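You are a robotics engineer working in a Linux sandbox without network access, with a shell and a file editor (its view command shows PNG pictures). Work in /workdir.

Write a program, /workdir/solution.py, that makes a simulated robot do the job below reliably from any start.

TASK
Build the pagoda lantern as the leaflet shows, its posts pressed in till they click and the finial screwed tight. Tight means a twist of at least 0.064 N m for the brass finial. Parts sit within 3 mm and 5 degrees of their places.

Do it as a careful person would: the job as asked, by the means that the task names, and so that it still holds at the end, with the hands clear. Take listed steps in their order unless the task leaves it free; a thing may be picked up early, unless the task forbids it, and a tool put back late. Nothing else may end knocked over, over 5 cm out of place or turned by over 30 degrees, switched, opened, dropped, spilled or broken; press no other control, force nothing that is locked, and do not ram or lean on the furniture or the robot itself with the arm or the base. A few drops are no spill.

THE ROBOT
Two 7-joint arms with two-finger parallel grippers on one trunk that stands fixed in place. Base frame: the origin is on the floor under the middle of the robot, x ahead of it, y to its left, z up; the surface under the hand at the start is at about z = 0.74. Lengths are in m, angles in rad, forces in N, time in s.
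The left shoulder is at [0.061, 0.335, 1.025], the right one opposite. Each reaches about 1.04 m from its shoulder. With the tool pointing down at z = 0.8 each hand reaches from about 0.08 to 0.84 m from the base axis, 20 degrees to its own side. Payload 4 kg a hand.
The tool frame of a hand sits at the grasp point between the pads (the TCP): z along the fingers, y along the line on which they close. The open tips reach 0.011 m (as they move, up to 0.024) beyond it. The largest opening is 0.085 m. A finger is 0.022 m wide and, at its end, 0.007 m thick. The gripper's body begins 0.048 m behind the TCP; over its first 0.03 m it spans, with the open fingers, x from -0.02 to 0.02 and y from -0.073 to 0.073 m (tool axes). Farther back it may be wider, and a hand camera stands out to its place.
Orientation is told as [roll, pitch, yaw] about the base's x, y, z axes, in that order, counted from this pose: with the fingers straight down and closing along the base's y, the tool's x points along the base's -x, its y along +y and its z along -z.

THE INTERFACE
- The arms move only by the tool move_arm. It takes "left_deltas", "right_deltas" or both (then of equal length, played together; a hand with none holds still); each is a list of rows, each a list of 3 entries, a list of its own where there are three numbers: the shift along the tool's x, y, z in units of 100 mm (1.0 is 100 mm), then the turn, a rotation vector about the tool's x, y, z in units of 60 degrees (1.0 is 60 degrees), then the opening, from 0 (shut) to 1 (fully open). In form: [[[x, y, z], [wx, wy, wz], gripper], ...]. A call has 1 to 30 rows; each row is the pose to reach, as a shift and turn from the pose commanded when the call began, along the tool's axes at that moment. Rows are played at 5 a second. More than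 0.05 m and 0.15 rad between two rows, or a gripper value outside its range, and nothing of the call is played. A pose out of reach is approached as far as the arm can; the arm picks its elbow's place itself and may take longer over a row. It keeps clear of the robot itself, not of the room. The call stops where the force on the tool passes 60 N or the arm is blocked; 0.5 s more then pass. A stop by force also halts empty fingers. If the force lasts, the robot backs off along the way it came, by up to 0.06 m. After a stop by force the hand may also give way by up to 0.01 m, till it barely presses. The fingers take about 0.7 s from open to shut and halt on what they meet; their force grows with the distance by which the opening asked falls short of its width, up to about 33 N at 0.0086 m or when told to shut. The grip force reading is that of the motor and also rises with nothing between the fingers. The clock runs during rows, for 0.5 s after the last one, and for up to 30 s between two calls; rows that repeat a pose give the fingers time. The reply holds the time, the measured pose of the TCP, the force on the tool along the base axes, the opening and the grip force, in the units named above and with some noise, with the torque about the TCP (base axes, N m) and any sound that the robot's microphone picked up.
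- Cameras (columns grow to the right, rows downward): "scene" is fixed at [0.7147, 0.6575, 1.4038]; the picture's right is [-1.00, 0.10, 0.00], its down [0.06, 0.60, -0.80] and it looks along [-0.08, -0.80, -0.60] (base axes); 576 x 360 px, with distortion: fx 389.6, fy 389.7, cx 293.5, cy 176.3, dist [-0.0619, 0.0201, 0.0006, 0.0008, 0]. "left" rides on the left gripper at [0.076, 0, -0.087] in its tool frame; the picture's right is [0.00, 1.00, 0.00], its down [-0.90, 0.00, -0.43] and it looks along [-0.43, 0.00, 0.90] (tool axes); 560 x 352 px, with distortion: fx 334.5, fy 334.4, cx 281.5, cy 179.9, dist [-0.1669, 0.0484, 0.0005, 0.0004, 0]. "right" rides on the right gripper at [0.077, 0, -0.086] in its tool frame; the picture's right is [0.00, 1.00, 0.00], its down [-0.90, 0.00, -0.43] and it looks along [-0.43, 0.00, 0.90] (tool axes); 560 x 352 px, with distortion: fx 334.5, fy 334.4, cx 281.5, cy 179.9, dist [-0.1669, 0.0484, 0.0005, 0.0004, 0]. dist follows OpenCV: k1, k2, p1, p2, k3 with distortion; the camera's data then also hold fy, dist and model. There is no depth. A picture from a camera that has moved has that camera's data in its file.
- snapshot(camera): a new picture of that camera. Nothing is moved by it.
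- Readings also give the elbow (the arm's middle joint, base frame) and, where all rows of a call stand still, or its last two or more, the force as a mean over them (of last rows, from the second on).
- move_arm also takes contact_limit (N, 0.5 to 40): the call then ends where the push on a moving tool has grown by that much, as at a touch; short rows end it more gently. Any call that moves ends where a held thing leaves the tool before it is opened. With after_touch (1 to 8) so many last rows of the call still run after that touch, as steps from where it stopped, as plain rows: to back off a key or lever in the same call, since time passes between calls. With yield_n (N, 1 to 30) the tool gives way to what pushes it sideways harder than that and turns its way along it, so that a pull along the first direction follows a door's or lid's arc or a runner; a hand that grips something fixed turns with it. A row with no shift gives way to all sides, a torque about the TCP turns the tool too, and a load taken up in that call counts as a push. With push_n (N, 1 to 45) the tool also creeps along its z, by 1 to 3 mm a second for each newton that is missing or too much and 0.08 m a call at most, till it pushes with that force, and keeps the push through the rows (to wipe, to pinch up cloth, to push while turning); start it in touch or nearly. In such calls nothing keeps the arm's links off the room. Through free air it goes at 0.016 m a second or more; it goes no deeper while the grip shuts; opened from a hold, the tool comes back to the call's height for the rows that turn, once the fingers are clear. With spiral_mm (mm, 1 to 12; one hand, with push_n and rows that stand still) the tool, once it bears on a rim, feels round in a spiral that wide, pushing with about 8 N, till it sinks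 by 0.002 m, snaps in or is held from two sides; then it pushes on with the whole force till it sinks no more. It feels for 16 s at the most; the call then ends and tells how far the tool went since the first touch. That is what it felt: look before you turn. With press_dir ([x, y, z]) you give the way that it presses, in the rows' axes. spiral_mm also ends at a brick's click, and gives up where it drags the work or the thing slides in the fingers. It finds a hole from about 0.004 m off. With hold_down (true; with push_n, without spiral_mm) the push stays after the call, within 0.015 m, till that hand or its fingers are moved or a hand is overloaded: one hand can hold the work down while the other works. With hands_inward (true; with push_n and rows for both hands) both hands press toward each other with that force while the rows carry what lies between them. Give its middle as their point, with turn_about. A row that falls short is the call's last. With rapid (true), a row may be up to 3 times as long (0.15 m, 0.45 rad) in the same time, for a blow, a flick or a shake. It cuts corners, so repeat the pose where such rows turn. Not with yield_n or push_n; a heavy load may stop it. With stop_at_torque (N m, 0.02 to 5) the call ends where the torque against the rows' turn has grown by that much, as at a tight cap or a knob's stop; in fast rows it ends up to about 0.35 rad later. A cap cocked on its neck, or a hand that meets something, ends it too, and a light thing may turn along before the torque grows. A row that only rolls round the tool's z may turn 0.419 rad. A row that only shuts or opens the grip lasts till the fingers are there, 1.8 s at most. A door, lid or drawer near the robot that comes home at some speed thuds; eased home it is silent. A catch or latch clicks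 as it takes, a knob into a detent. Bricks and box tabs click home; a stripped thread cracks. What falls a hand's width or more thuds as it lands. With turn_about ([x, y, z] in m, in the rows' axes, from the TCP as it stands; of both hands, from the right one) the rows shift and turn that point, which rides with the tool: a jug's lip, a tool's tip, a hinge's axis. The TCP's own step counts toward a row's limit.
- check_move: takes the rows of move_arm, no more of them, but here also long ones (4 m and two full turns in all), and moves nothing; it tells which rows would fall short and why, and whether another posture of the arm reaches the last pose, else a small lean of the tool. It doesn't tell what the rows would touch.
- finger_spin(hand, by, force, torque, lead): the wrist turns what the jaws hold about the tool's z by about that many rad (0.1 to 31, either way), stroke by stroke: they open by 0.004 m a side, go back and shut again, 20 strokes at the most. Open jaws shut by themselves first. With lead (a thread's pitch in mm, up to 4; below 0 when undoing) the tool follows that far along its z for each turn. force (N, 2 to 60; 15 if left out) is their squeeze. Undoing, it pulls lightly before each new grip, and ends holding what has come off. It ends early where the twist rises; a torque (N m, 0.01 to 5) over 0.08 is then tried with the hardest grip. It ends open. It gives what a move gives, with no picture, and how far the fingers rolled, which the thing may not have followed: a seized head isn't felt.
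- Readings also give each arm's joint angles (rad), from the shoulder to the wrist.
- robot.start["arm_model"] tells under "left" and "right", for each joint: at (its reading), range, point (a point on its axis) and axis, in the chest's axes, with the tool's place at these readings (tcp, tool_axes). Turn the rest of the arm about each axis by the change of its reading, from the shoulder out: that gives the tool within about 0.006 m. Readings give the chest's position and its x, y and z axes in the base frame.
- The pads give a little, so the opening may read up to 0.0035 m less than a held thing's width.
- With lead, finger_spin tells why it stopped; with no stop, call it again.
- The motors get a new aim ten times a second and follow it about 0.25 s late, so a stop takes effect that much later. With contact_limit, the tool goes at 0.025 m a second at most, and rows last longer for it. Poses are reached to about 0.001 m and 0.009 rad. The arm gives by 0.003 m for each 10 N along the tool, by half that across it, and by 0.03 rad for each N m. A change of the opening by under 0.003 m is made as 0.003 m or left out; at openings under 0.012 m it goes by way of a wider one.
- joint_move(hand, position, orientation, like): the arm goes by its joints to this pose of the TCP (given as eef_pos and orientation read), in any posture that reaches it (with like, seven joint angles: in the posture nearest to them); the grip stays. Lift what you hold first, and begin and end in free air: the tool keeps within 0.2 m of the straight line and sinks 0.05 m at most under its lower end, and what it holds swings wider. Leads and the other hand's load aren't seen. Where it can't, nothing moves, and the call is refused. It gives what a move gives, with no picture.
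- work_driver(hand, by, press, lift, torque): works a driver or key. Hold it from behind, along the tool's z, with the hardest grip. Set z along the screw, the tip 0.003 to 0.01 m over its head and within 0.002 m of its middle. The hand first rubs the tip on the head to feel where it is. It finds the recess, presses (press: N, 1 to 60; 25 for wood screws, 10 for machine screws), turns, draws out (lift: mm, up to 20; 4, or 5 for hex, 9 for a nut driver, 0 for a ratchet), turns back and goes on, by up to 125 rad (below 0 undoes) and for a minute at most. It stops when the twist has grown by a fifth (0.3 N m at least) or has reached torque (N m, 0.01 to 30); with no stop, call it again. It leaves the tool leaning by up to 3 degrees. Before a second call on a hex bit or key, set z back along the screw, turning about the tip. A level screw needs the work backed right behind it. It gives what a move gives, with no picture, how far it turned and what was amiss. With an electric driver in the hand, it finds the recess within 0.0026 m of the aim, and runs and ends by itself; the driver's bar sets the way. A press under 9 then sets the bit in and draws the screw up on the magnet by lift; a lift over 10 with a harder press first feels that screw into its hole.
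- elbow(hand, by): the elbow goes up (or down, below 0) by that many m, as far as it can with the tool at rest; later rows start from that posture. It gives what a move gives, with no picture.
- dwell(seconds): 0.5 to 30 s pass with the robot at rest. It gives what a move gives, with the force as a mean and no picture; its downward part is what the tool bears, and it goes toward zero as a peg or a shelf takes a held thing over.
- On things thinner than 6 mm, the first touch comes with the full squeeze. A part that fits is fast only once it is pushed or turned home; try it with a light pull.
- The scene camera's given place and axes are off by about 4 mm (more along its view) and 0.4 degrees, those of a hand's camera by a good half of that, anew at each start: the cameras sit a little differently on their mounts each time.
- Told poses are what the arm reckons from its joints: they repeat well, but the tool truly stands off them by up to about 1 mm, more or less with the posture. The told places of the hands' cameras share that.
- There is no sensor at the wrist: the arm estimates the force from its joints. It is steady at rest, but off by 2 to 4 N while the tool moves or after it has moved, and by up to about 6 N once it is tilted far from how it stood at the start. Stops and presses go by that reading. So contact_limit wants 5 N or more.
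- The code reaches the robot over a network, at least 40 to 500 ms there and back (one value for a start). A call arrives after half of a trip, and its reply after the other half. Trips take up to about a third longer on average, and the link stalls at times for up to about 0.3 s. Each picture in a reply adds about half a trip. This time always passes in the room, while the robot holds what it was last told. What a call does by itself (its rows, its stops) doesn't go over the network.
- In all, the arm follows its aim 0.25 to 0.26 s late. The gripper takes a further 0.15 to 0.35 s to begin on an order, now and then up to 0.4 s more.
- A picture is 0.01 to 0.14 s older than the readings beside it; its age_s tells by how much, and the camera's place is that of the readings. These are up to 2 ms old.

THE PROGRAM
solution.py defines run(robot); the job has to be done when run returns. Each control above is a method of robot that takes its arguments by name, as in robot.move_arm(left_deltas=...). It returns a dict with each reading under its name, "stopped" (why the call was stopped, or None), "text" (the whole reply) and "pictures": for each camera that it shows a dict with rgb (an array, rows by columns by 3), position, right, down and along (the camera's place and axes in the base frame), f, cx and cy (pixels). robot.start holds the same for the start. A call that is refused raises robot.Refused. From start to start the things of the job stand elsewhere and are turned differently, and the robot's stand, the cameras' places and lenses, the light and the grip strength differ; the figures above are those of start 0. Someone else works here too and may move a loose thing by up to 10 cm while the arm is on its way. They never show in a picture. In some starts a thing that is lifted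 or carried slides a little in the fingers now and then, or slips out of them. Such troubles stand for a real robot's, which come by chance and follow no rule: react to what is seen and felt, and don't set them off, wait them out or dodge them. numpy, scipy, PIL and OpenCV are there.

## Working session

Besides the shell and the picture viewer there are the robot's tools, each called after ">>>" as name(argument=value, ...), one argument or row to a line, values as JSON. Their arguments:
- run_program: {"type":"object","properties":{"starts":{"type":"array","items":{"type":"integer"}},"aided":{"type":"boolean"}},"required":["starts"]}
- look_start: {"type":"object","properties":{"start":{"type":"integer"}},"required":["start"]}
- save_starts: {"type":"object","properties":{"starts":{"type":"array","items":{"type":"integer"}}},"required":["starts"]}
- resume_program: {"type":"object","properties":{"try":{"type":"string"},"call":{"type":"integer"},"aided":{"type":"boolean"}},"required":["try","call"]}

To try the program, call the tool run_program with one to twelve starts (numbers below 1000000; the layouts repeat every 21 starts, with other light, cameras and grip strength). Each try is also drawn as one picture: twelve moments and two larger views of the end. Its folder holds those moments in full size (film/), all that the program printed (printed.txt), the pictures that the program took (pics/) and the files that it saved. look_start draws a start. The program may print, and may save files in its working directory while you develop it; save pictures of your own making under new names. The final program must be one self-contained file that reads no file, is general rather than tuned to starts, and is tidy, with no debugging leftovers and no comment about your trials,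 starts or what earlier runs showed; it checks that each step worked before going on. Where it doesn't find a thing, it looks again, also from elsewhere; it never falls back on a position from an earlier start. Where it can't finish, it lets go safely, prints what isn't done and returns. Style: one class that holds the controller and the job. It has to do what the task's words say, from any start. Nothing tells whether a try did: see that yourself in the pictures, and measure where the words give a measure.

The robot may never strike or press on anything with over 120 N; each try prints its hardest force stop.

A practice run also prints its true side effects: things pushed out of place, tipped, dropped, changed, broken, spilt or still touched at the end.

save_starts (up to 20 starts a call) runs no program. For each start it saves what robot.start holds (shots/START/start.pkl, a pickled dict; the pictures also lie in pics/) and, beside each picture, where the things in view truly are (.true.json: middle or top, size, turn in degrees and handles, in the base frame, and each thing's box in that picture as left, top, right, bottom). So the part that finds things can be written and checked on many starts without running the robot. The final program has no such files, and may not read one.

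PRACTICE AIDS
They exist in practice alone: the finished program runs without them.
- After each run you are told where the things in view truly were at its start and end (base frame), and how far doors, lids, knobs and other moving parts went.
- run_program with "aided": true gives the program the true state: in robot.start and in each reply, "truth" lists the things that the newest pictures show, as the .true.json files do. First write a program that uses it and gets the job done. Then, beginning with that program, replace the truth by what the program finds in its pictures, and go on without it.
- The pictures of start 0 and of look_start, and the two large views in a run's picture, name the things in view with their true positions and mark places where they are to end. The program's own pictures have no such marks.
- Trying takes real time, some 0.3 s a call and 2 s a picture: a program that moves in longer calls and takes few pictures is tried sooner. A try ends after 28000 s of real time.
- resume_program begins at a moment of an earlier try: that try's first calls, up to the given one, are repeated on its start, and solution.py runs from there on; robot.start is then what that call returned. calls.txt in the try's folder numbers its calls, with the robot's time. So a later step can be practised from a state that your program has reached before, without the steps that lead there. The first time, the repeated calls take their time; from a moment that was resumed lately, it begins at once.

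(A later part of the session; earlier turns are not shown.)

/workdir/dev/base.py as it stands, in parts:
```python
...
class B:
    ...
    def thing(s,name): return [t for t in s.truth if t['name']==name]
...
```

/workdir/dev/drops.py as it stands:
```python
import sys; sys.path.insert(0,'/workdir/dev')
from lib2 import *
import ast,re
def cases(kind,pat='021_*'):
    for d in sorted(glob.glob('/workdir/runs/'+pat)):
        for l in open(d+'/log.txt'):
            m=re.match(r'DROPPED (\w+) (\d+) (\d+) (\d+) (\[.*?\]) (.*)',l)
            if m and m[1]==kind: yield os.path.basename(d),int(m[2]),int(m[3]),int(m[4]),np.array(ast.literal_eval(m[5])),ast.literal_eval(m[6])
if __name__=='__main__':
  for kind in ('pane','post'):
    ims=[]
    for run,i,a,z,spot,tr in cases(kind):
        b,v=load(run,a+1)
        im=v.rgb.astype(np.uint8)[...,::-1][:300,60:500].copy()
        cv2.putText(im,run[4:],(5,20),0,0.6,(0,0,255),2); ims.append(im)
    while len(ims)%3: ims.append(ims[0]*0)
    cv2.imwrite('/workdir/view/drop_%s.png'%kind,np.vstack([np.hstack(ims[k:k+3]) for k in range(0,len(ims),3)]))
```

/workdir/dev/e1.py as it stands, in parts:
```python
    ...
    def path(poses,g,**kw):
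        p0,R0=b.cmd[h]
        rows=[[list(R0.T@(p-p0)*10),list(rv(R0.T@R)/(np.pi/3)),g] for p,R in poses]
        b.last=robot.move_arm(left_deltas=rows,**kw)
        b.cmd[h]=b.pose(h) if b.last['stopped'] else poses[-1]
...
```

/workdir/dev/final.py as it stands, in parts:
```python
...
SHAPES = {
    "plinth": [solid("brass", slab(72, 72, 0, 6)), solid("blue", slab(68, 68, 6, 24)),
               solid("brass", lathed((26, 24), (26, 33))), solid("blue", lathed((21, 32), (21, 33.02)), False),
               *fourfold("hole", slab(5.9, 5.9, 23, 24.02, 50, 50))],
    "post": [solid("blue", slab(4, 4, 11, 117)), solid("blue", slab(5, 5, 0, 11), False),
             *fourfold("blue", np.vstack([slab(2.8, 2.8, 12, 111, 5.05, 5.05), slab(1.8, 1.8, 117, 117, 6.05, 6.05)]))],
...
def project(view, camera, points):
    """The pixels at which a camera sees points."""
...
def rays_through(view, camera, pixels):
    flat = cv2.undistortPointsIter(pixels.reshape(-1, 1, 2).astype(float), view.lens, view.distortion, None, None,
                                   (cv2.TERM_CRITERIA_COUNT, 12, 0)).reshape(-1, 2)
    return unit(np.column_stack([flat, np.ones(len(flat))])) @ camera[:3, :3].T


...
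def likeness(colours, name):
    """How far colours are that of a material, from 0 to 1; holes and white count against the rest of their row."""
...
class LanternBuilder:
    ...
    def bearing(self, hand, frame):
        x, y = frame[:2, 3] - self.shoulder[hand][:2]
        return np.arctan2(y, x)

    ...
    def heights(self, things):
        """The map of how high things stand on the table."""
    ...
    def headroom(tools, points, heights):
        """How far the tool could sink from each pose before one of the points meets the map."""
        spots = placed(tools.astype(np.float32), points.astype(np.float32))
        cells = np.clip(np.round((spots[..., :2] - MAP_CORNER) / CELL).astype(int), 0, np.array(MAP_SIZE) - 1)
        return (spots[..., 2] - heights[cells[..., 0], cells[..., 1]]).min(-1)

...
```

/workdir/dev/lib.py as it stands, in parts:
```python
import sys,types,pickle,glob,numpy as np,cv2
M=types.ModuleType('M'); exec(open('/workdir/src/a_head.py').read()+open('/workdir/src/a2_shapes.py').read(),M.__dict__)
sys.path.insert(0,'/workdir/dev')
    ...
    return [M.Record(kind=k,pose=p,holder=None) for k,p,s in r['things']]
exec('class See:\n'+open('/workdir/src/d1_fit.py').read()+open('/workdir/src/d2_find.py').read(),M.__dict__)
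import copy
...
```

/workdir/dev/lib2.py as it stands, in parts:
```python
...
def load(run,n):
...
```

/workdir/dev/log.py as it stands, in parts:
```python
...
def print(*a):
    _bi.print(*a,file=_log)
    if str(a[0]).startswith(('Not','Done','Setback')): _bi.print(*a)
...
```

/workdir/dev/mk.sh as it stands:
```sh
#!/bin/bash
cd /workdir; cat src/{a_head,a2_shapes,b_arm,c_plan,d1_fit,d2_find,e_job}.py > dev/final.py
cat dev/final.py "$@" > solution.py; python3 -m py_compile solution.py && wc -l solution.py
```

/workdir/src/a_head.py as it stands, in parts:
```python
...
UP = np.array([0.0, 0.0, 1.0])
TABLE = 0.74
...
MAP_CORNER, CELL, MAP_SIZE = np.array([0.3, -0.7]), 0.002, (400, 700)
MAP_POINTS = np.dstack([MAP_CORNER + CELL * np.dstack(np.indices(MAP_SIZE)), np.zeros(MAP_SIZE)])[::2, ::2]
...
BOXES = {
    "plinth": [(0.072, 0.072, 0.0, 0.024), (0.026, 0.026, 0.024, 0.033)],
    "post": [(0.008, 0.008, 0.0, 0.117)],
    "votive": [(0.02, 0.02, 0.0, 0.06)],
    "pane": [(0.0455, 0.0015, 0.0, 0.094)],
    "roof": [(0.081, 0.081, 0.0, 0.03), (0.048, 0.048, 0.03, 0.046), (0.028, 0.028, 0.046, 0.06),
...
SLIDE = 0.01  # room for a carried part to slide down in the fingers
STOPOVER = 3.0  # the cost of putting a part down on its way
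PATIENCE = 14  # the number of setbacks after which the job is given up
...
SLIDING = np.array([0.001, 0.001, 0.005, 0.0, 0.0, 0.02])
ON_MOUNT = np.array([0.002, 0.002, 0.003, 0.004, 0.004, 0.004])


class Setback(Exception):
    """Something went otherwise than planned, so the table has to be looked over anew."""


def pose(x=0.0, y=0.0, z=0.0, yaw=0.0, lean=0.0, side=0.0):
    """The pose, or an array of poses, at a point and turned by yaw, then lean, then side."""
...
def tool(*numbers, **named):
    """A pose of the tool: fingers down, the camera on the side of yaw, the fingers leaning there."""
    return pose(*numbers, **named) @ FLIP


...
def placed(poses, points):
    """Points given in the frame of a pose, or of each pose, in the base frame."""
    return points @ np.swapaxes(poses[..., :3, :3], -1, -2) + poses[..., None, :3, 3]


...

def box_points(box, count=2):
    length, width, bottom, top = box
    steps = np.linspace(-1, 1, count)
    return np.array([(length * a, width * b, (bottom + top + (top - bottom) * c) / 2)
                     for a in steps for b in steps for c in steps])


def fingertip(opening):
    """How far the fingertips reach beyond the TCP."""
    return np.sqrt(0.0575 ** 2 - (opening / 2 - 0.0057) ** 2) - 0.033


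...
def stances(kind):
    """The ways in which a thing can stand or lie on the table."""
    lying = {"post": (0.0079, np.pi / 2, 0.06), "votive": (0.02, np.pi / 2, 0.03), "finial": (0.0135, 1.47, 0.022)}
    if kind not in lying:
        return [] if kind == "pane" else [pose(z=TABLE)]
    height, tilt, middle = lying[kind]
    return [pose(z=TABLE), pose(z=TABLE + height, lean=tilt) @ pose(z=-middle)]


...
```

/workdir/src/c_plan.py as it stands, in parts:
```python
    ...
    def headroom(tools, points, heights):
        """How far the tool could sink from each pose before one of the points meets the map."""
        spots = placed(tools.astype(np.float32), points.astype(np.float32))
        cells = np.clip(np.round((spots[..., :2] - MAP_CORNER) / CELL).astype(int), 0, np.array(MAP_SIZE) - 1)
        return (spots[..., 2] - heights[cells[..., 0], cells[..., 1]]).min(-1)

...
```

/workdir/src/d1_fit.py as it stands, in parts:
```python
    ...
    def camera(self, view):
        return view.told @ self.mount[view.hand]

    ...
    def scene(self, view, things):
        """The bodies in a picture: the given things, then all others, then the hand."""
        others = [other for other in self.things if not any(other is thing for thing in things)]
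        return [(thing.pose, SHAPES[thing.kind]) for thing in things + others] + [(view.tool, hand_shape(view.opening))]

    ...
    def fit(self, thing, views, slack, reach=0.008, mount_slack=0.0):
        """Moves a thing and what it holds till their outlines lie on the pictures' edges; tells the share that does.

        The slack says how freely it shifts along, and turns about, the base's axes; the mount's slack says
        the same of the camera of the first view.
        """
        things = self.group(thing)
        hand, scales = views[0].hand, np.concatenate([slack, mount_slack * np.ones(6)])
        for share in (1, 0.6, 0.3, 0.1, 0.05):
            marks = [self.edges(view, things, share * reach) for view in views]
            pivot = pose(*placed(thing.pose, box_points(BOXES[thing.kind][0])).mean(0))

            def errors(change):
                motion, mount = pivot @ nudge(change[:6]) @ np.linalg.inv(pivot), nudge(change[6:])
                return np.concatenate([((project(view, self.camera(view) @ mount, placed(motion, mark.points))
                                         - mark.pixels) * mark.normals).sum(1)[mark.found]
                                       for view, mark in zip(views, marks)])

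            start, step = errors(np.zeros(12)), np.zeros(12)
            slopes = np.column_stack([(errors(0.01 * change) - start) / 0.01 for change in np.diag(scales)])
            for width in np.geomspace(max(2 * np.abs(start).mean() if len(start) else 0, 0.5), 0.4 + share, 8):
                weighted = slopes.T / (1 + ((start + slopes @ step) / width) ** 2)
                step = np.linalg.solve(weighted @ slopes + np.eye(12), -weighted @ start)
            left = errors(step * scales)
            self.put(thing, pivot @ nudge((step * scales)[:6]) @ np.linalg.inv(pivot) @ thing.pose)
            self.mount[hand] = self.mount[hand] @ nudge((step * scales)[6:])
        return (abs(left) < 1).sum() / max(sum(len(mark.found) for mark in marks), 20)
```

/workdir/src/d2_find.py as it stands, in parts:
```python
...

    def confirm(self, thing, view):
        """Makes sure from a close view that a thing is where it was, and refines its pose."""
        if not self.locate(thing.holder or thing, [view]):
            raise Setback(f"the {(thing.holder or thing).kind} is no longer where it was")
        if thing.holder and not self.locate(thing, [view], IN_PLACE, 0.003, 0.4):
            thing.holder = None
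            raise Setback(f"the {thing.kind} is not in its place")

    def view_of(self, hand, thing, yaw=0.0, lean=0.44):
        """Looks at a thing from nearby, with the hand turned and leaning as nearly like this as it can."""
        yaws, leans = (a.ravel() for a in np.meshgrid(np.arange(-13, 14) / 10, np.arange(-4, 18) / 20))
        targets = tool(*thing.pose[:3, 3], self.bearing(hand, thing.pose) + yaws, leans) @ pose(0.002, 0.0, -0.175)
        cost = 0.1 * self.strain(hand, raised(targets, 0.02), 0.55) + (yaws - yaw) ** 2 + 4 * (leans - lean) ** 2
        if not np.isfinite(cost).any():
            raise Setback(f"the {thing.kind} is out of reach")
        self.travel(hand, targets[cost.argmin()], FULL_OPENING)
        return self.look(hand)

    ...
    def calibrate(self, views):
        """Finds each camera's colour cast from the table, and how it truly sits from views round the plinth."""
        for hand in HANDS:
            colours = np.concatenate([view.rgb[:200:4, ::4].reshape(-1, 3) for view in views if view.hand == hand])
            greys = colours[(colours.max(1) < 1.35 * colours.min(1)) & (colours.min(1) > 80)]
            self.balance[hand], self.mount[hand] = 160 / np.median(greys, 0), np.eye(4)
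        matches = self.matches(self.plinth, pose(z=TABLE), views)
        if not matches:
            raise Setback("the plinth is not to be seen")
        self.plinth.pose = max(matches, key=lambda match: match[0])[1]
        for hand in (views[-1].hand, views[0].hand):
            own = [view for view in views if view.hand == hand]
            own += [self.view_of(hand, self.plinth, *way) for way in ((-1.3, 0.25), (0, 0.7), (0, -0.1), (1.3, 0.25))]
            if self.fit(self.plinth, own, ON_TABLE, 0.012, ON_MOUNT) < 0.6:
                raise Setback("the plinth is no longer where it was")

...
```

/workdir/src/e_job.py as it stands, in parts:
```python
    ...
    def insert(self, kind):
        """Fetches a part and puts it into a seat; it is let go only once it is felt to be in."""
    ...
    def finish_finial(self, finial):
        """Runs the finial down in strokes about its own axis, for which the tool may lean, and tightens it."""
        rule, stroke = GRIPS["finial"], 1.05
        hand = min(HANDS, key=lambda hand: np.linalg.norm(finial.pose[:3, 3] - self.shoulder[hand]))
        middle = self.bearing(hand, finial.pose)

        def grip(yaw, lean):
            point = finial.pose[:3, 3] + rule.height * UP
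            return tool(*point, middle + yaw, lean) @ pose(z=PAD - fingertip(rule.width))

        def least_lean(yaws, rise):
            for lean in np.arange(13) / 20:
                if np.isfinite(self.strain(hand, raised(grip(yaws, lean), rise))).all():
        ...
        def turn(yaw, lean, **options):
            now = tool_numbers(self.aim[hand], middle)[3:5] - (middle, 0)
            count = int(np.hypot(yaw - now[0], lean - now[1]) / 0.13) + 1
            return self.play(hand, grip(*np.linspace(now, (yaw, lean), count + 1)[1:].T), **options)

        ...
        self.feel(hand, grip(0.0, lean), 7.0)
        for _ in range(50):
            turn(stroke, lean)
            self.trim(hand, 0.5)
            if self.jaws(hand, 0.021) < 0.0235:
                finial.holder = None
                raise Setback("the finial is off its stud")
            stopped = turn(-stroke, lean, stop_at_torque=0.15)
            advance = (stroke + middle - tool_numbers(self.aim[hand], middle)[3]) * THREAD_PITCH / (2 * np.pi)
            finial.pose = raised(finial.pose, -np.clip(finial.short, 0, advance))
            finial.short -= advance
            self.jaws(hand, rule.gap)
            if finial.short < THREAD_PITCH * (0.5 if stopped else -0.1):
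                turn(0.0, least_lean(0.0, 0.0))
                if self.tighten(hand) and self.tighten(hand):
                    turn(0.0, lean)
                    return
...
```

```bash
cd /workdir/runs; for d in 017* 018* 020* 022* 023*; do grep -H -B1 -A1 "left the tool" $d/log.txt 2>/dev/null | cut -c1-150 | grep -v "^--" | sed 's/log.txt//' ; done | grep -v Setback | cut -c1-140; grep -h SLIP 022*/log.txt
```

```text
018_start10/-  80.9 take finial left True cost 15.0 [0.782, 0.054, 0.77, -0.75, 0.284, 0.0] op 0.0269 q [0.281, 1.232, -0.127, 0.665, 0.0, 0
018_start10/:  83.1 call move_arm ['stopped in row 7 (left hand): the held thing left the tool; the commanded pose is now the measured one']
018_start10/-SURVEY 86.3
018_start3/- 540.9 take finial left True cost 1.0 [0.561, -0.143, 0.775, -0.827, 0.0, -0.0] op 0.0265 q [0.745, 1.192, -0.035, 0.691, 0.038,
018_start3/: 544.2 call move_arm ['heard: thud', 'stopped in row 11 (left hand): the held thing left the tool; the commanded pose is now the
018_start3/-SURVEY 547.6
018_start3/- 637.5 take finial right True cost 0.0 [0.729, -0.145, 0.775, 0.178, 0.2, -0.0] op 0.0265 q [0.152, 1.063, -0.295, 1.058, 0.367,
018_start3/: 640.2 call move_arm ['heard: thud', 'stopped in row 9 (right hand): the held thing left the tool; the commanded pose is now the
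018_start3/-SURVEY 643.7
020_start11/- 228.9 take post right True cost 0.1 [0.584, -0.245, 0.862, 0.023, 0.2, -0.0] op 0.0160 cpu 28
020_start11/: 230.8 call move_arm ['stopped in row 6 (right hand): the held thing left the tool; the commanded pose is now the measured one'
020_start12/- 273.2 take votive left True cost 4.6 [0.782, 0.024, 0.801, -1.143, 0.4, -0.0] op 0.0394 cpu 30
020_start12/: 275.3 call move_arm ['stopped in row 5 (left hand): the held thing left the tool; the commanded pose is now the measured one']
020_start12/- 332.5 take votive left True cost 4.1 [0.78, 0.019, 0.801, -0.021, 0.3, -0.0] op 0.0401 cpu 35
020_start12/: 335.2 call move_arm ['stopped in row 8 (left hand): the held thing left the tool; the commanded pose is now the measured one']
020_start3/- 390.5 take pane left True cost 1.4 [0.614, 0.142, 0.836, -0.013, 0.2, -0.0] op 0.0032 cpu 34
020_start3/: 392.8 call move_arm ['stopped in row 5 (left hand): the held thing left the tool; the commanded pose is now the measured one']
020_start8/- 182.1 take post left True cost 1.1 [0.567, -0.25, 0.861, -0.115, 0.4, -0.0] op 0.0159 cpu 34
020_start8/: 185.1 call move_arm ['stopped in row 11 (left hand): the held thing left the tool; the commanded pose is now the measured one']
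020_start8/- 255.9 take post right True cost 2.4 [0.63, -0.265, 0.861, 1.455, 0.5, -0.0] op 0.0159 cpu 58
020_start8/: 257.8 call move_arm ['stopped in row 5 (right hand): the held thing left the tool; the commanded pose is now the measured one']
022_start11/- 116.5 call move_arm ['heard: thud']
022_start11/: 117.1 call move_arm ['stopped in row 1 (left hand): the held thing left the tool; the commanded pose is now the measured one']
023_start16/- 426.1 take pane right True cost 1.6 [0.569, 0.065, 0.836, -0.05, 0.2, -0.0] op 0.0030 cpu 36
023_start16/: 429.0 call move_arm ['stopped in row 7 (right hand): the held thing left the tool; the commanded pose is now the measured one'
023_start16/- 531.1 take pane left True cost 1.3 [0.578, 0.215, 0.836, -0.049, 0.1, 0.0] op 0.0030 cpu 44
023_start16/: 533.6 call move_arm ['stopped in row 6 (left hand): the held thing left the tool; the commanded pose is now the measured one']
023_start16/- 719.6 take roof right True cost 0.1 [0.781, -0.28, 0.826, 0.447, 0.2, -0.0] op 0.0319 cpu 54
023_start16/: 722.6 call move_arm ['stopped in row 7 (right hand): the held thing left the tool; the commanded pose is now the measured one'
023_start39/- 120.8 take finial left True cost 14.1 [0.772, -0.135, 0.769, -1.071, 0.53, -0.0] op 0.0266 cpu 28
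023_start39/: 123.7 call move_arm ['stopped in row 9 (left hand): the held thing left the tool; the commanded pose is now the measured one']
023_start39/- 570.3 take pane left True cost 1.2 [0.645, 0.16, 0.836, 0.191, 0.2, -0.0] op 0.0032 cpu 47
023_start39/: 572.4 call move_arm ['stopped in row 5 (left hand): the held thing left the tool; the commanded pose is now the measured one']
023_start40/- 359.9 take votive left True cost 0.2 [0.592, 0.059, 0.802, -0.52, 0.1, -0.0] op 0.0397 cpu 35
023_start40/: 362.4 call move_arm ['stopped in row 5 (left hand): the held thing left the tool; the commanded pose is now the measured one']
023_start40/- 423.6 take votive left True cost 0.3 [0.59, 0.059, 0.802, -0.549, 0.1, -0.0] op 0.0400 cpu 40
023_start40/: 425.9 call move_arm ['stopped in row 5 (left hand): the held thing left the tool; the commanded pose is now the measured one']
```

```bash
cd /workdir
cp -r src dev/src_023; cat dev/collect.py; grep -h DROPPED runs/021*/log.txt | grep -v "DROPPED pane" | cut -c1-260 | sort -s -k2,2
```

```text
def _build(s):
    rng=_rng(s)
    for hand in HANDS: s.swing(hand,s.rest_pose(hand))
    s.survey(0)
    for kind in ('pane','post','votive','roof'):
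        try:
            real=s.things; 
            fake=deepcopy(s.things)
            if kind in('pane','roof'):
                for t,seat in zip(s.loose('post',fake),seats('post')): t.pose,t.holder=fake[0].pose@seat[0],fake[0]
            ch=[t for t in s.loose(kind,s.things) if t.pose[2,3]>0.5]; t=ch[rng.integers(len(ch))]
            goals=s.plinth.pose@np.concatenate(seats(kind))
            plan=s.plan([t],goals,s.things)
            if not plan or not s.take(plan): print('no take',kind); continue
            _S.drop=int(rng.integers(4,12))
            extra=[x for x in fake if x.kind=='post' and x.holder is fake[0]]
            s.things=real+extra
            try: s.travel(plan.hand,goals[plan.goal]@s.held.grip)
            except Setback as e: print('Setback',e)
            s.things=real
            spot=s.measured(plan.hand)[:2,3]
            t.pose=pose(0.35,-0.65,0.0)
            s.move(plan.hand,raised(s.aim[plan.hand],0.06))
            n0=_S.n+1; views=[]
            for way in ((-1.2,0.3),(0,0.7),(0,0.0),(1.2,0.3)):
                hand=min(HANDS,key=lambda h:np.linalg.norm(spot-s.shoulder[h][:2]))
                try: views.append(s.view_of(hand,Record(pose=pose(*spot,TABLE+0.08),kind=kind),*way))
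                except Setback as e: print('view',e)
            views+=s.overview(0)
            tr={(x['name'],tuple(x['centre'])):x for v in views for x in v.truth if _NAMES.get(x['name'])==kind}
            known=[placed(o.pose,np.array([[0,0,BOXES[kind][-1][3]/2]]))[0] for o in s.things if o.kind==kind and o is not t]
            tr=[x for x in tr.values() if all(np.linalg.norm(k-x['centre'])>0.008 for k in known)]
            print('DROPPED',kind,[o is t for o in s.things].index(True),n0,_S.n,spot.round(3).tolist(),[(x['centre'],x['tilt'],x['yaw']) for x in tr])
        except (Setback,s.robot.Refused) as e:
            print('Setback',e); s.things=real; s.held=None
LanternBuilder.build=_build
DROPPED post 7 33 44 [0.625, -0.082] [([0.593, -0.132, 0.821], 0, -93.0)]
DROPPED post 7 33 44 [0.641, 0.044] [([0.605, -0.016, 0.799], 0, -88.0)]
DROPPED post 9 33 44 [0.674, -0.141] [([0.692, -0.122, 0.772], 90, 166.0)]
DROPPED post 7 33 44 [0.674, -0.078] [([0.639, -0.072, 0.772], 90, -145.0)]
DROPPED post 8 33 44 [0.654, -0.128] [([0.657, -0.128, 0.812], 0, -84.0)]
DROPPED post 7 33 44 [0.662, 0.077] [([0.617, 0.083, 0.748], 90, 27.0)]
DROPPED post 8 33 44 [0.708, -0.076] [([0.752, -0.07, 0.748], 90, 53.0)]
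DROPPED post 8 33 44 [0.664, -0.038] [([0.658, -0.051, 0.772], 90, -11.0)]
DROPPED post 8 33 44 [0.67, -0.184] [([0.659, -0.228, 0.808], 0, -106.0)]
DROPPED post 7 33 44 [0.642, 0.05] [([0.531, 0.032, 0.748], 90, -149.0)]
DROPPED post 6 33 44 [0.663, -0.043] [([0.663, -0.078, 0.799], 1, -83.0)]
DROPPED post 9 33 44 [0.608, -0.008] [([0.624, 0.002, 0.748], 90, -121.0)]
DROPPED roof 1 61 72 [0.728, -0.017] [([0.74, -0.078, 0.784], 0, -91.0)]
DROPPED roof 1 61 72 [0.718, -0.009] [([0.756, -0.055, 0.784], 0, -84.0)]
DROPPED roof 1 61 72 [0.722, -0.192] [([0.752, -0.246, 0.784], 0, -70.0)]
DROPPED roof 1 61 72 [0.722, -0.135] [([0.758, -0.177, 0.784], 0, -85.0)]
DROPPED roof 1 61 72 [0.698, -0.201] [([0.739, -0.25, 0.79], 5, -95.0)]
DROPPED roof 1 61 72 [0.774, 0.01] [([0.802, -0.053, 0.784], 0, -95.0)]
DROPPED roof 1 61 72 [0.712, -0.079] [([0.741, -0.133, 0.797], 12, -86.0)]
DROPPED roof 1 61 72 [0.742, -0.144] [([0.788, -0.186, 0.784], 0, -103.0)]
DROPPED roof 1 61 72 [0.746, -0.141] [([0.778, -0.16, 0.79], 5, -84.0)]
DROPPED roof 1 61 72 [0.752, 0.176] [([0.752, 0.113, 0.799], 11, -93.0)]
DROPPED roof 1 61 72 [0.755, -0.092] [([0.788, -0.144, 0.784], 0, -80.0)]
DROPPED roof 1 61 72 [0.712, -0.009] [([0.743, -0.052, 0.784], 0, -87.0)]
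DROPPED votive 4 47 58 [0.772, 0.123] [([0.833, 0.169, 0.77], 0, 175.0)]
DROPPED votive 4 47 58 [0.676, 0.127] [([0.721, 0.243, 0.76], 90, 137.0)]
DROPPED votive 4 47 58 [0.636, -0.068] [([0.599, -0.084, 0.789], 102, 122.0)]
DROPPED votive 4 47 58 [0.642, -0.01] [([0.644, -0.011, 0.794], 0, -143.0)]
DROPPED votive 4 47 58 [0.747, 0.008] [([0.802, 0.037, 0.77], 0, 88.0)]
DROPPED votive 4 47 58 [0.724, 0.123] [([0.729, 0.125, 0.794], 0, 91.0)]
DROPPED votive 4 47 58 [0.736, 0.016] [([0.789, 0.027, 0.77], 0, 158.0)]
DROPPED votive 4 47 58 [0.636, 0.006] [([0.711, 0.014, 0.77], 0, 47.0)]
DROPPED votive 4 47 58 [0.708, 0.127] [([0.738, 0.188, 0.77], 0, 70.0)]
DROPPED votive 4 47 58 [0.641, 0.019] [([0.583, -0.019, 0.77], 0, -26.0)]
DROPPED votive 4 47 58 [0.702, 0.019] [([0.72, 0.152, 0.76], 90, -5.0)]
DROPPED votive 4 47 58 [0.699, 0.204] [([0.743, 0.257, 0.77], 0, -12.0)]
```

```bash
cd /workdir; python3 - <<'E'
import re
p='src/a_head.py'; s=open(p).read()
s=s.replace('''ON_MOUNT = np.array''','''ANYHOW = np.array([0.005, 0.005, 0.005, 0.05, 0.05, 0.05])
ON_MOUNT = np.array''')
s=s.replace('''def fingertip(opening):''','''def middle(thing):
    return placed(thing.pose, box_points(BOXES[thing.kind][0])).mean(0)


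def fingertip(opening):''')
s=s.replace('''

class Setback''','''
# The yaws and leans of the hand for views all round a thing.
AROUND = ((-1.3, 0.25), (0.0, 0.7), (0.0, -0.1), (1.3, 0.25))


class Setback''')
open(p,'w').write(s)
p='src/d1_fit.py'; s=open(p).read()
s=s.replace("pivot = pose(*placed(thing.pose, box_points(BOXES[thing.kind][0])).mean(0))","pivot = pose(*middle(thing))")
open(p,'w').write(s)
p='src/d2_find.py'; s=open(p).read()
s=s.replace("targets = tool(*thing.pose[:3, 3], self","targets = tool(*middle(thing), self")
s=s.replace("for way in ((-1.3, 0.25), (0, 0.7), (0, -0.1), (1.3, 0.25))]","for way in AROUND]")
s=s.replace('''    def confirm(self''','''    def surplus(self, thing, view):
        """A picture that is 1 where it has a thing's colour, 0 where something else accounts for that, else -1."""
        colour = SHAPES[thing.kind][0].colour
        known = np.zeros(view.rgb.shape[:2], np.uint8)
        hand = known.copy()
        for frame, solids in self.scene(view, [thing])[1:]:
            for piece in solids:
                if piece.colour in (colour, "hand"):
                    pixels = project(view, self.camera(view), placed(frame, piece.points)).round().astype(np.int32)
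                    cv2.fillConvexPoly(known if piece.colour == colour else hand, cv2.convexHull(pixels), 1)
        picture = 2 * likeness(view.rgb * self.balance[view.hand], colour) - 1
        picture = np.where(binary_dilation(known, iterations=2), np.minimum(picture, 0), picture)
        return np.where(hand, 0, picture).astype(np.float32)

    def search(self, thing, views):
        """The pose in which a thing best accounts for the surplus of its colour, however it lies; and its score."""
        pictures, random = [self.surplus(thing, view) for view in views], np.random.default_rng(0)
        ground = self.heights([other for other in self.things if other is not thing and other.holder is None])
        corners = box_points(BOXES[thing.kind][0])
        centre = corners.mean(0)
        points = random.uniform(-1, 1, (40, 3)) * (corners.max(0) - centre) * (0.9, 0.9, 1)

        def support(spots):
            seen = [cv2.remap(picture, project(view, self.camera(view), spots).astype(np.float32), None, cv2.INTER_LINEAR)
                    for view, picture in zip(views, pictures)]
            return np.sum(seen, 0) / (np.count_nonzero(seen, 0) + 2)

        floor = MAP_POINTS[self.clutter[::2, ::2] <= TABLE][::2]
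        spots = floor + (TABLE + np.arange(1, 28)[:, None, None] * 0.008) * UP
        seeds = spots.reshape(-1, 3)[np.argsort(-support(spots), axis=None)[:300]]
        poses = pose(*seeds[random.integers(300, size=6000)].T)
        poses[:, :3, :3] = Rotation.random(6000, random_state=0).as_matrix()
        poses = poses @ pose(*points[random.integers(40, size=6000)].T)
        for spread in np.geomspace(1, 0.05, 10):
            scores = support(placed(poses, points)).mean(1) + 10 * np.minimum(self.headroom(poses, points, ground), 0)
            best = poses[np.argsort(-scores)[:100]]
            steps = pose(*(random.normal(size=(6, 100, 20)) * spread * np.array([[[0.012]]] * 3 + [[[0.3]]] * 3)))
            poses = (best[:, None] @ steps).reshape(-1, 4, 4)
        return best[0] @ pose(*-centre), scores.max()

    def confirm(self''')
open(p,'w').write(s)
p='src/e_job.py'; s=open(p).read()
s=s.replace("middle = self.bearing(hand, finial.pose)","facing = self.bearing(hand, finial.pose)").replace("middle + yaw","facing + yaw").replace("self.aim[hand], middle)","self.aim[hand], facing)").replace("(middle, 0)","(facing, 0)").replace("stroke + middle","stroke + facing")
open(p,'w').write(s)
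p='src/a_head.py'; s=open(p).read()
s=s.replace("height, tilt, middle = lying[kind]","height, tilt, centre = lying[kind]").replace("pose(z=-middle)","pose(z=-centre)")
open(p,'w').write(s)
E
grep -n "middle" src/*.py | cut -c1-140
cat > dev/t_search.py <<'E'
import sys; sys.path.insert(0,'/workdir/dev')
from drops import *
import time
def setup(run,i,a,z):
    b,_=load(run,z); views=[load(run,n)[1] for n in range(a,z+1)]
    st=pickle.load(open(sorted(glob.glob('/workdir/runs/%s/state*.pk'%run))[0],'rb'))
    b.clutter,b.bare,b.shoulder=st['clutter'],st['bare'],st['shoulder']; b.held=None
    for t in b.things:
        if t.pose[2,3]<0.5: t.pose=pose(z=TABLE)
    return b,b.things[i],views[:-8],views[-8:]
def rep(t,tr):
    c=placed(t.pose,np.array([[0,0,BOXES[t.kind][-1][3]/2]]))[0]
    return '%s tilt %3.0f az %4.0f'%(((c-tr[0][0])*1e3).round(0),np.degrees(np.arccos(t.pose[2,2])),np.degrees(np.arctan2(t.pose[1,2],t.pose[0,2])))
if __name__=='__main__':
  for run,i,a,z,spot,tr in cases(sys.argv[1]):
    b,t,close,over=setup(run,i,a,z); t0=time.time()
    t.pose,s=b.search(t,over); r1='%.2f '%s+rep(t,tr)
    t.pose,s=b.search(t,over+close)
    print(run[4:],tr[0][0][2],tr[0][1:],'|',r1,'| %.2f'%s,rep(t,tr),'%.0fs'%(time.time()-t0))
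E
dev/mk.sh >/dev/null; python3 dev/t_search.py post & python3 dev/t_search.py votive > /tmp/v.txt; wait; cat /tmp/v.txt
```

```text
src/a_head.py:3:Poses are 4 x 4 matrices in the base frame. A thing's own frame lies in the middle of its
src/a_head.py:142:def middle(thing):
src/d1_fit.py:101:            pivot = pose(*middle(thing))
src/d2_find.py:124:        targets = tool(*middle(thing), self.bearing(hand, thing.pose) + yaws, leans) @ pose(0.002, 0.0, -0.175)
start14 0.821 (0, -93.0) | 0.64 [337. 106. -26.] tilt 140 az  -46 | 0.64 [337. 107. -26.] tilt 140 az  -44 4s
start15 0.799 (0, -88.0) | 0.65 [277.  22.  17.] tilt 157 az  -84 | 0.68 [290.  12.   8.] tilt 165 az -113 3s
start16 0.772 (90, 166.0) | 0.60 [ 221. -104.   27.] tilt 144 az  -57 | 0.62 [212. -91.  42.] tilt 137 az  -61 3s
start17 0.772 (90, -145.0) | 0.59 [ 268. -179.   26.] tilt 144 az  -58 | 0.64 [ 265. -158.   41.] tilt 160 az   -7 3s
start18 0.812 (0, -84.0) | 0.42 [-0. -5. 10.] tilt   7 az  112 | 0.45 [267.  99. -25.] tilt 142 az   26 3s
start19 0.748 (90, 27.0) | 0.73 [3. 1. 2.] tilt  91 az  -63 | 0.82 [2. 1. 1.] tilt  91 az  -63 3s
start21 0.748 (90, 53.0) | 0.78 [ 3. -1.  2.] tilt  88 az -113 | 0.84 [ 2. -0.  1.] tilt  90 az -112 3s
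start22 0.772 (90, -11.0) | 0.60 [ 269. -166.   24.] tilt 149 az  -49 | 0.62 [ 265. -149.   33.] tilt 136 az  -68 4s
start23 0.808 (0, -106.0) | 0.33 [288. 885. -28.] tilt  71 az -111 | 0.33 [275. 891. -19.] tilt 120 az   74 4s
start25 0.748 (90, -149.0) | 0.72 [-1.  0.  4.] tilt  89 az  -60 | 0.81 [-4. -1.  1.] tilt  89 az  -59 3s
start26 0.799 (1, -83.0) | 0.33 [274. 762. -11.] tilt  57 az -130 | 0.33 [261. 768.  16.] tilt  50 az -124 3s
start27 0.748 (90, -121.0) | 0.78 [-1.  2.  2.] tilt  89 az -130 | 0.85 [-0.  2.  1.] tilt  87 az -131 3s
start14 0.77 (0, 175.0) | 0.60 [-2. -1.  1.] tilt   1 az -140 | 0.78 [4. 4. 0.] tilt 176 az  -96 3s
start15 0.76 (90, 137.0) | 0.75 [ 2. -3.  2.] tilt  89 az -131 | 0.83 [-5.  2. -0.] tilt  81 az -132 3s
start16 0.789 (102, 122.0) | 0.70 [-2.  3.  4.] tilt  72 az   20 | 0.81 [-3.  4.  4.] tilt  70 az   20 3s
start17 0.794 (0, -143.0) | 0.75 [2. 6. 8.] tilt   1 az   64 | 0.77 [4. 3. 9.] tilt   2 az   81 3s
start18 0.77 (0, 88.0) | 0.74 [-3.  3.  1.] tilt 176 az  -44 | 0.82 [1. 5. 0.] tilt 177 az    9 3s
start19 0.794 (0, 91.0) | 0.67 [ 0. -1. 11.] tilt  10 az  161 | 0.73 [2. 3. 8.] tilt 178 az -127 3s
start21 0.77 (0, 158.0) | 0.70 [ 3. -3.  0.] tilt 174 az   84 | 0.79 [ 2. -4.  1.] tilt   6 az  151 3s
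start22 0.77 (0, 47.0) | 0.72 [ 3. -5.  1.] tilt 177 az   60 | 0.79 [ 3. -3.  1.] tilt   4 az  180 3s
start23 0.77 (0, 70.0) | 0.74 [-3. -2.  1.] tilt   4 az   53 | 0.82 [-3.  1.  1.] tilt 176 az  -19 3s
start25 0.77 (0, -26.0) | 0.56 [2. 8. 1.] tilt   7 az   75 | 0.57 [ 5. -3. -0.] tilt 177 az -107 3s
start26 0.76 (90, -5.0) | 0.75 [-6.  1.  9.] tilt  90 az   86 | 0.81 [ 0. -2. 12.] tilt  92 az  -93 3s
start27 0.77 (0, -12.0) | 0.38 [-8. -5. -1.] tilt  11 az -148 | 0.47 [-6.  3.  0.] tilt 161 az   71 3s
```

```bash
cd /workdir; python3 - <<'E'
p='src/d2_find.py'; s=open(p).read()
a=s.index("    def surplus("); b=s.index("    def search(")
s=s[:a]+'''    def surplus(self, thing, view):
        """A picture that is 1 where it has a thing's colour, 0 where something else accounts for that, else -1."""
        camera, colour = self.camera(view), SHAPES[thing.kind][0].colour
        rays = rays_through(view, camera, np.indices(view.rgb.shape[1::-1]).T)
        ground = camera[:3, 3] + rays * (TABLE - camera[2, 3]) / np.minimum(rays[:, 2:], -0.1)
        known = np.uint8(~look_up(self.bare | (self.heights(self.things) > self.clutter), ground)).reshape(view.rgb.shape[:2])
        hand = np.zeros_like(known)
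        for frame, solids in self.scene(view, [thing])[1:]:
            for piece in solids:
                if piece.colour in (colour, "hand"):
                    pixels = project(view, camera, placed(frame, piece.points)).round().astype(np.int32)
                    cv2.fillConvexPoly(known if piece.colour == colour else hand, cv2.convexHull(pixels), 1)
        picture = 2 * likeness(view.rgb * self.balance[view.hand], colour) - 1
        picture = np.where(binary_dilation(known, iterations=2), np.minimum(picture, 0), picture)
        return np.where(hand, 0, picture).astype(np.float32)

'''+s[b:]
s=s.replace("np.uint8(~look_up(self.bare | (self.heights(self.things) > self.clutter), ground))","np.uint8(look_up(self.clutter, ground) > TABLE)")
s=s.replace("floor = MAP_POINTS[self.clutter[::2, ::2] <= TABLE][::2]","floor = MAP_POINTS[::2, ::2].reshape(-1, 3)")
open(p,'w').write(s)
p='src/a_head.py'; s=open(p).read()
s=s.replace('''def box_points(''','''def look_up(table_map, points):
    cells = np.clip(np.round((points[..., :2] - MAP_CORNER) / CELL).astype(int), 0, np.array(MAP_SIZE) - 1)
    return table_map[cells[..., 0], cells[..., 1]]


def box_points(''')
open(p,'w').write(s)
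p='src/c_plan.py'; s=open(p).read()
s=s.replace('''        cells = np.clip(np.round((spots[..., :2] - MAP_CORNER) / CELL).astype(int), 0, np.array(MAP_SIZE) - 1)
        return (spots[..., 2] - heights[cells[..., 0], cells[..., 1]]).min(-1)''','''        return (spots[..., 2] - look_up(heights, spots)).min(-1)''')
open(p,'w').write(s)
E
dev/mk.sh >/dev/null; python3 dev/t_search.py post & 
cat > /tmp/s.py <<'E'
import sys; sys.path.insert(0,'/workdir/dev')
from t_search import *
for run,i,a,z,spot,tr in cases('post'):
    if run.endswith('26'):
        b,t,close,over=setup(run,i,a,z); ims=[]
        for v in over+close:
            s=b.surplus(t,v); im=v.rgb[...,::-1]*0.6; im[s>0.3]=(0,255,0); im[(s==0)]*=np.array([1,0.6,1.5]); ims.append(cv2.resize(im.clip(0,255).astype(np.uint8),None,fx=.7,fy=.7))
        cv2.imwrite('/workdir/view/s.png',np.vstack([np.hstack(ims[k:k+4]) for k in (0,4,8)]))
E
python3 /tmp/s.py; wait
```

```text
start14 0.821 (0, -93.0) | 0.50 [329. 105. -26.] tilt  39 az  131 | 0.51 [333. 103. -22.] tilt 140 az  -52 3s
start15 0.799 (0, -88.0) | 0.58 [318. 133.  -6.] tilt  33 az -177 | 0.63 [322. 135.  -5.] tilt 148 az   -4 4s
start16 0.772 (90, 166.0) | 0.44 [ 1.  5. 16.] tilt 106 az    7 | 0.49 [ 1.  5. 15.] tilt 106 az    6 4s
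start17 0.772 (90, -145.0) | 0.44 [ 261. -178.   70.] tilt 142 az  -30 | 0.51 [  9. -15.  18.] tilt 146 az  -56 3s
start18 0.812 (0, -84.0) | 0.33 [235. 746. -23.] tilt  69 az -108 | 0.33 [235. 748. -35.] tilt 118 az   70 3s
start19 0.748 (90, 27.0) | 0.74 [3. 1. 3.] tilt  89 az  -63 | 0.82 [-2. -1.  1.] tilt  90 az  -64 3s
start21 0.748 (90, 53.0) | 0.78 [ 3. -1.  1.] tilt  90 az -112 | 0.84 [ 3. -1.  1.] tilt  90 az -112 4s
start22 0.772 (90, -11.0) | 0.50 [-11. -10.  27.] tilt 159 az  -46 | 0.52 [-6. -3. 18.] tilt 130 az  -94 3s
start23 0.808 (0, -106.0) | 0.33 [272. 858. -10.] tilt  47 az -122 | 0.33 [253. 849.  34.] tilt  46 az -124 3s
start25 0.748 (90, -149.0) | 0.72 [-3. -2.  2.] tilt  88 az  -59 | 0.82 [-1. -0.  4.] tilt  88 az  -60 3s
start26 0.799 (1, -83.0) | 0.33 [255. 735.  18.] tilt 128 az   58 | 0.33 [260. 734.  16.] tilt 137 az   40 4s
start27 0.748 (90, -121.0) | 0.78 [1. 2. 2.] tilt  89 az -132 | 0.84 [ 1. -0.  1.] tilt  89 az -129 4s
```

View /workdir/view/s.png

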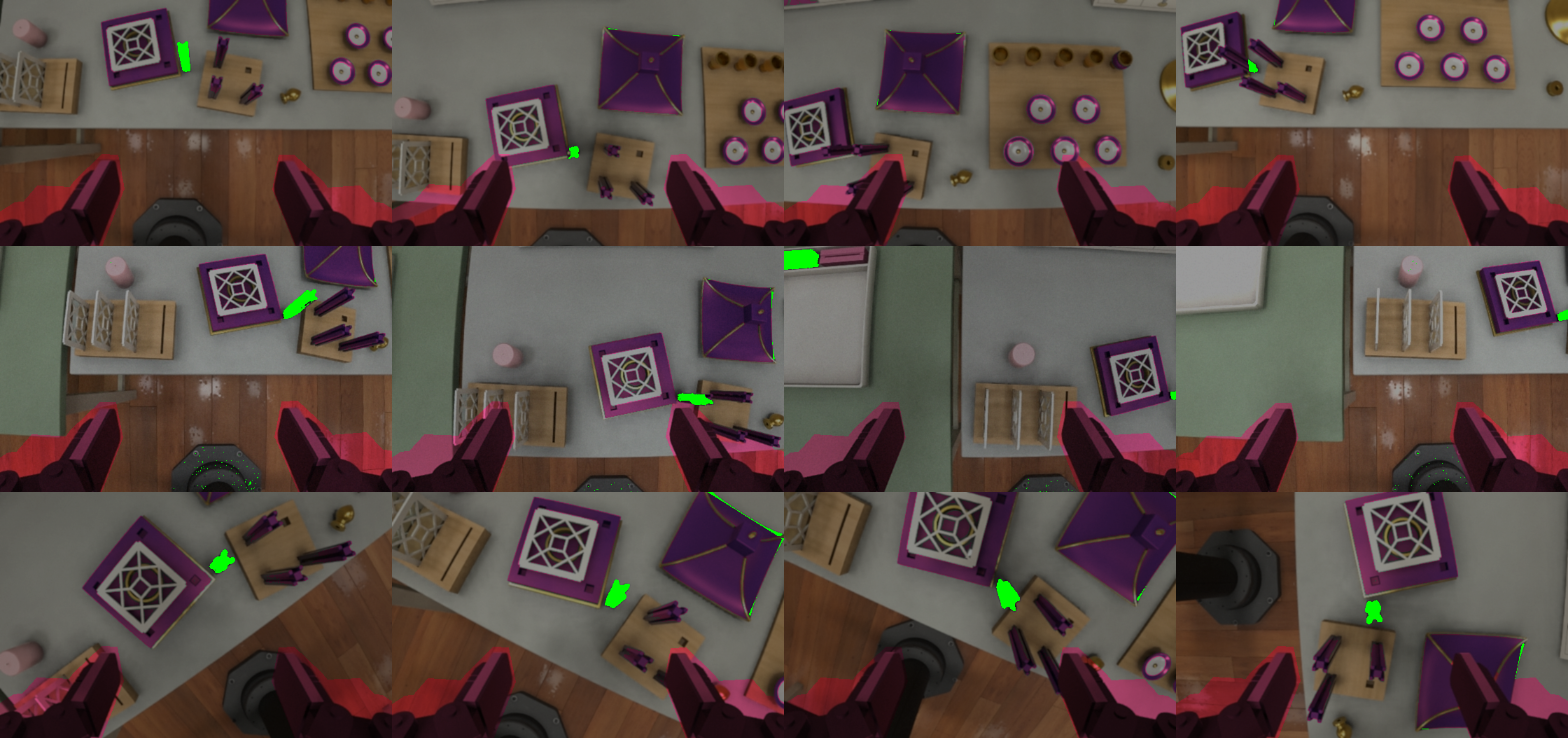

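```bash
cd /workdir; python3 - <<'E'
p='src/d2_find.py'; s=open(p).read()
a=s.index("    def surplus("); b=s.index("    def confirm(")
s=s[:a]+'''    def surplus(self, thing, view):
        """A picture that is 1 where it has a thing's colour, 0 where something else accounts for that, else -1."""
        colour = SHAPES[thing.kind][0].colour
        covered = {name: np.zeros(view.rgb.shape[:2], np.uint8) for name in (colour, "hand")}
        for frame, solids in self.scene(view, [thing])[1:]:
            for piece in solids:
                if piece.colour in covered:
                    pixels = project(view, self.camera(view), placed(frame, piece.points)).round().astype(np.int32)
                    cv2.fillConvexPoly(covered[piece.colour], cv2.convexHull(pixels), 1)
        picture = 2 * likeness(view.rgb * self.balance[view.hand], colour) - 1
        picture = np.minimum(picture, ~binary_dilation(covered[colour], iterations=2))
        return np.where(covered["hand"], 0, picture).astype(np.float32)

    def search(self, thing, views, near):
        """The pose near a point in which a thing best covers the surplus of its colour, however it lies."""
        pictures, random = [self.surplus(thing, view) for view in views], np.random.default_rng(0)
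        ground = self.heights([other for other in self.things if other is not thing])
        corners = box_points(BOXES[thing.kind][0])
        centre = corners.mean(0)
        points = random.uniform(-1, 1, (60, 3)) * (corners.max(0) - centre) * (0.9, 0.9, 1)

        def seen(spots):
            for view, picture in zip(views, pictures):
                pixels = project(view, self.camera(view), spots).astype(np.float32)
                yield cv2.remap(picture, pixels, None, cv2.INTER_LINEAR), pixels - pixels.mean(1, keepdims=True)

        def scores(poses):
            cover = sum(values.mean(1) * np.sqrt(abs(np.linalg.det(pixels.transpose(0, 2, 1) @ pixels)))
                        for values, pixels in seen(placed(poses, points)))
            return cover * (1 - 20 * np.minimum(abs(self.headroom(poses, points, ground)), 0.02))

        floor = MAP_POINTS[np.linalg.norm(MAP_POINTS[..., :2] - near[:2], axis=-1) < SCATTER]
        spots = floor + (TABLE + np.arange(1, 28)[:, None, None] * 0.008) * UP
        seeds = spots.reshape(-1, 3)[np.argsort(-sum(values for values, _ in seen(spots)), axis=None)[:200]]
        yaw, lean, roll = random.uniform(0, 2 * np.pi, (3, 6000))
        lean = np.choose(random.integers(3, size=6000), [0.0, np.pi / 2, lean])
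        poses = pose(*random.choice(seeds, 6000).T, yaw, lean) @ pose(*random.choice(points, 6000).T, roll)
        for spread in np.geomspace(1, 0.05, 12):
            best = poses[np.argsort(-scores(poses))[:100]]
            steps = spread * random.normal(size=(100, 20, 6)) * np.repeat([0.01, 0.25], 3) * np.linspace(0, 1, 20)[:, None]
            poses = (best[:, None] @ pose(*np.moveaxis(steps, -1, 0))).reshape(-1, 4, 4)
        return best[0] @ pose(*-centre)

'''+s[b:]
open(p,'w').write(s)
p='src/a_head.py'; s=open(p).read()
s=s.replace('''STOPOVER = ''','''SCATTER = 0.17  # how far from the hand a part that slips out may come to rest
STOPOVER = ''')
open(p,'w').write(s)
p='dev/t_search.py'; s=open(p).read()
s=s.replace("t.pose,s=b.search(t,over); r1='%.2f '%s+rep(t,tr)","t.pose=b.search(t,over,spot); r1=rep(t,tr)").replace("t.pose,s=b.search(t,over+close)","t.pose=b.search(t,over+close,spot)").replace("'| %.2f'%s","'|'")
open(p,'w').write(s)
E
dev/mk.sh >/dev/null; python3 dev/t_search.py post & python3 dev/t_search.py roof > /tmp/v.txt; wait; cat /tmp/v.txt
```

```text
start14 0.821 (0, -93.0) | [-0. -1.  3.] tilt   2 az  158 | [-1. -2. -0.] tilt   2 az -176 5s
start15 0.799 (0, -88.0) | [ 0.  2. -1.] tilt   0 az -176 | [-0.  0. -1.] tilt   1 az -148 4s
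start16 0.772 (90, 166.0) | [-1.  3.  5.] tilt  97 az   12 | [ 1.  3. 12.] tilt 104 az   12 4s
start17 0.772 (90, -145.0) | [-1.  1.  2.] tilt  89 az  -54 | [-2.  2.  2.] tilt  91 az  -55 4s
start18 0.812 (0, -84.0) | [ 0. -3.  9.] tilt   6 az  108 | [ 0. -4. 10.] tilt   8 az   84 5s
start19 0.748 (90, 27.0) | [-0. -0.  2.] tilt  91 az  -64 | [-0.  1.  2.] tilt  89 az  -63 4s
start21 0.748 (90, 53.0) | [ 1. -1.  1.] tilt  87 az -113 | [ 1. -0.  1.] tilt  86 az -114 5s
start22 0.772 (90, -11.0) | [-1.  0. -2.] tilt  88 az  -98 | [0. 3. 0.] tilt  85 az -101 4s
start23 0.808 (0, -106.0) | [ 0. -2. 12.] tilt   3 az  122 | [ 1. -4. 11.] tilt   5 az  123 4s
start25 0.748 (90, -149.0) | [-1. -0.  3.] tilt  93 az  -59 | [-1. -1.  5.] tilt  95 az  -60 4s
start26 0.799 (1, -83.0) | [-0. -1. -1.] tilt 177 az   85 | [-0.  1. -1.] tilt   1 az -121 4s
start27 0.748 (90, -121.0) | [1. 1. 2.] tilt  92 az -131 | [1. 1. 3.] tilt  93 az -131 4s
start14 0.784 (0, -91.0) | [2. 7. 9.] tilt   7 az  110 | [-20.   0.   7.] tilt  13 az  170 5s
start15 0.784 (0, -84.0) | [-1.  5.  7.] tilt   5 az  126 | [-21.  -2.  21.] tilt  18 az  172 4s
start16 0.784 (0, -70.0) | [-8.  8. 14.] tilt  10 az  135 | [-10.  12.  15.] tilt  14 az  126 4s
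start17 0.784 (0, -85.0) | [-8. 12. 15.] tilt  12 az  108 | [ -0.  -6. -44.] tilt 169 az  -64 4s
start18 0.79 (5, -95.0) | [-11.   6.  12.] tilt   7 az  163 | [-5.  8. 17.] tilt  15 az  139 5s
start19 0.784 (0, -95.0) | [-29.   3.  12.] tilt  21 az  163 | [-24.  13.  15.] tilt  19 az  145 4s
start21 0.797 (12, -86.0) | [-21.   2.   3.] tilt  12 az -134 | [-25.  -0.   5.] tilt  15 az -144 5s
start22 0.784 (0, -103.0) | [-11.   1.  15.] tilt  14 az  163 | [-2.  6. 14.] tilt   9 az  118 4s
start23 0.79 (5, -84.0) | [-8.  5.  5.] tilt   7 az  129 | [-3.  7. 10.] tilt  11 az  130 4s
start25 0.799 (11, -93.0) | [ -1.  11. -40.] tilt 155 az   60 | [  2.  -6. -53.] tilt 159 az   68 4s
start26 0.784 (0, -80.0) | [-7. -3.  2.] tilt   1 az  143 | [-11.  16.  16.] tilt  16 az  121 4s
start27 0.784 (0, -87.0) | [-2.  9. 11.] tilt   7 az  124 | [-1.  6.  9.] tilt   8 az   98 4s
```

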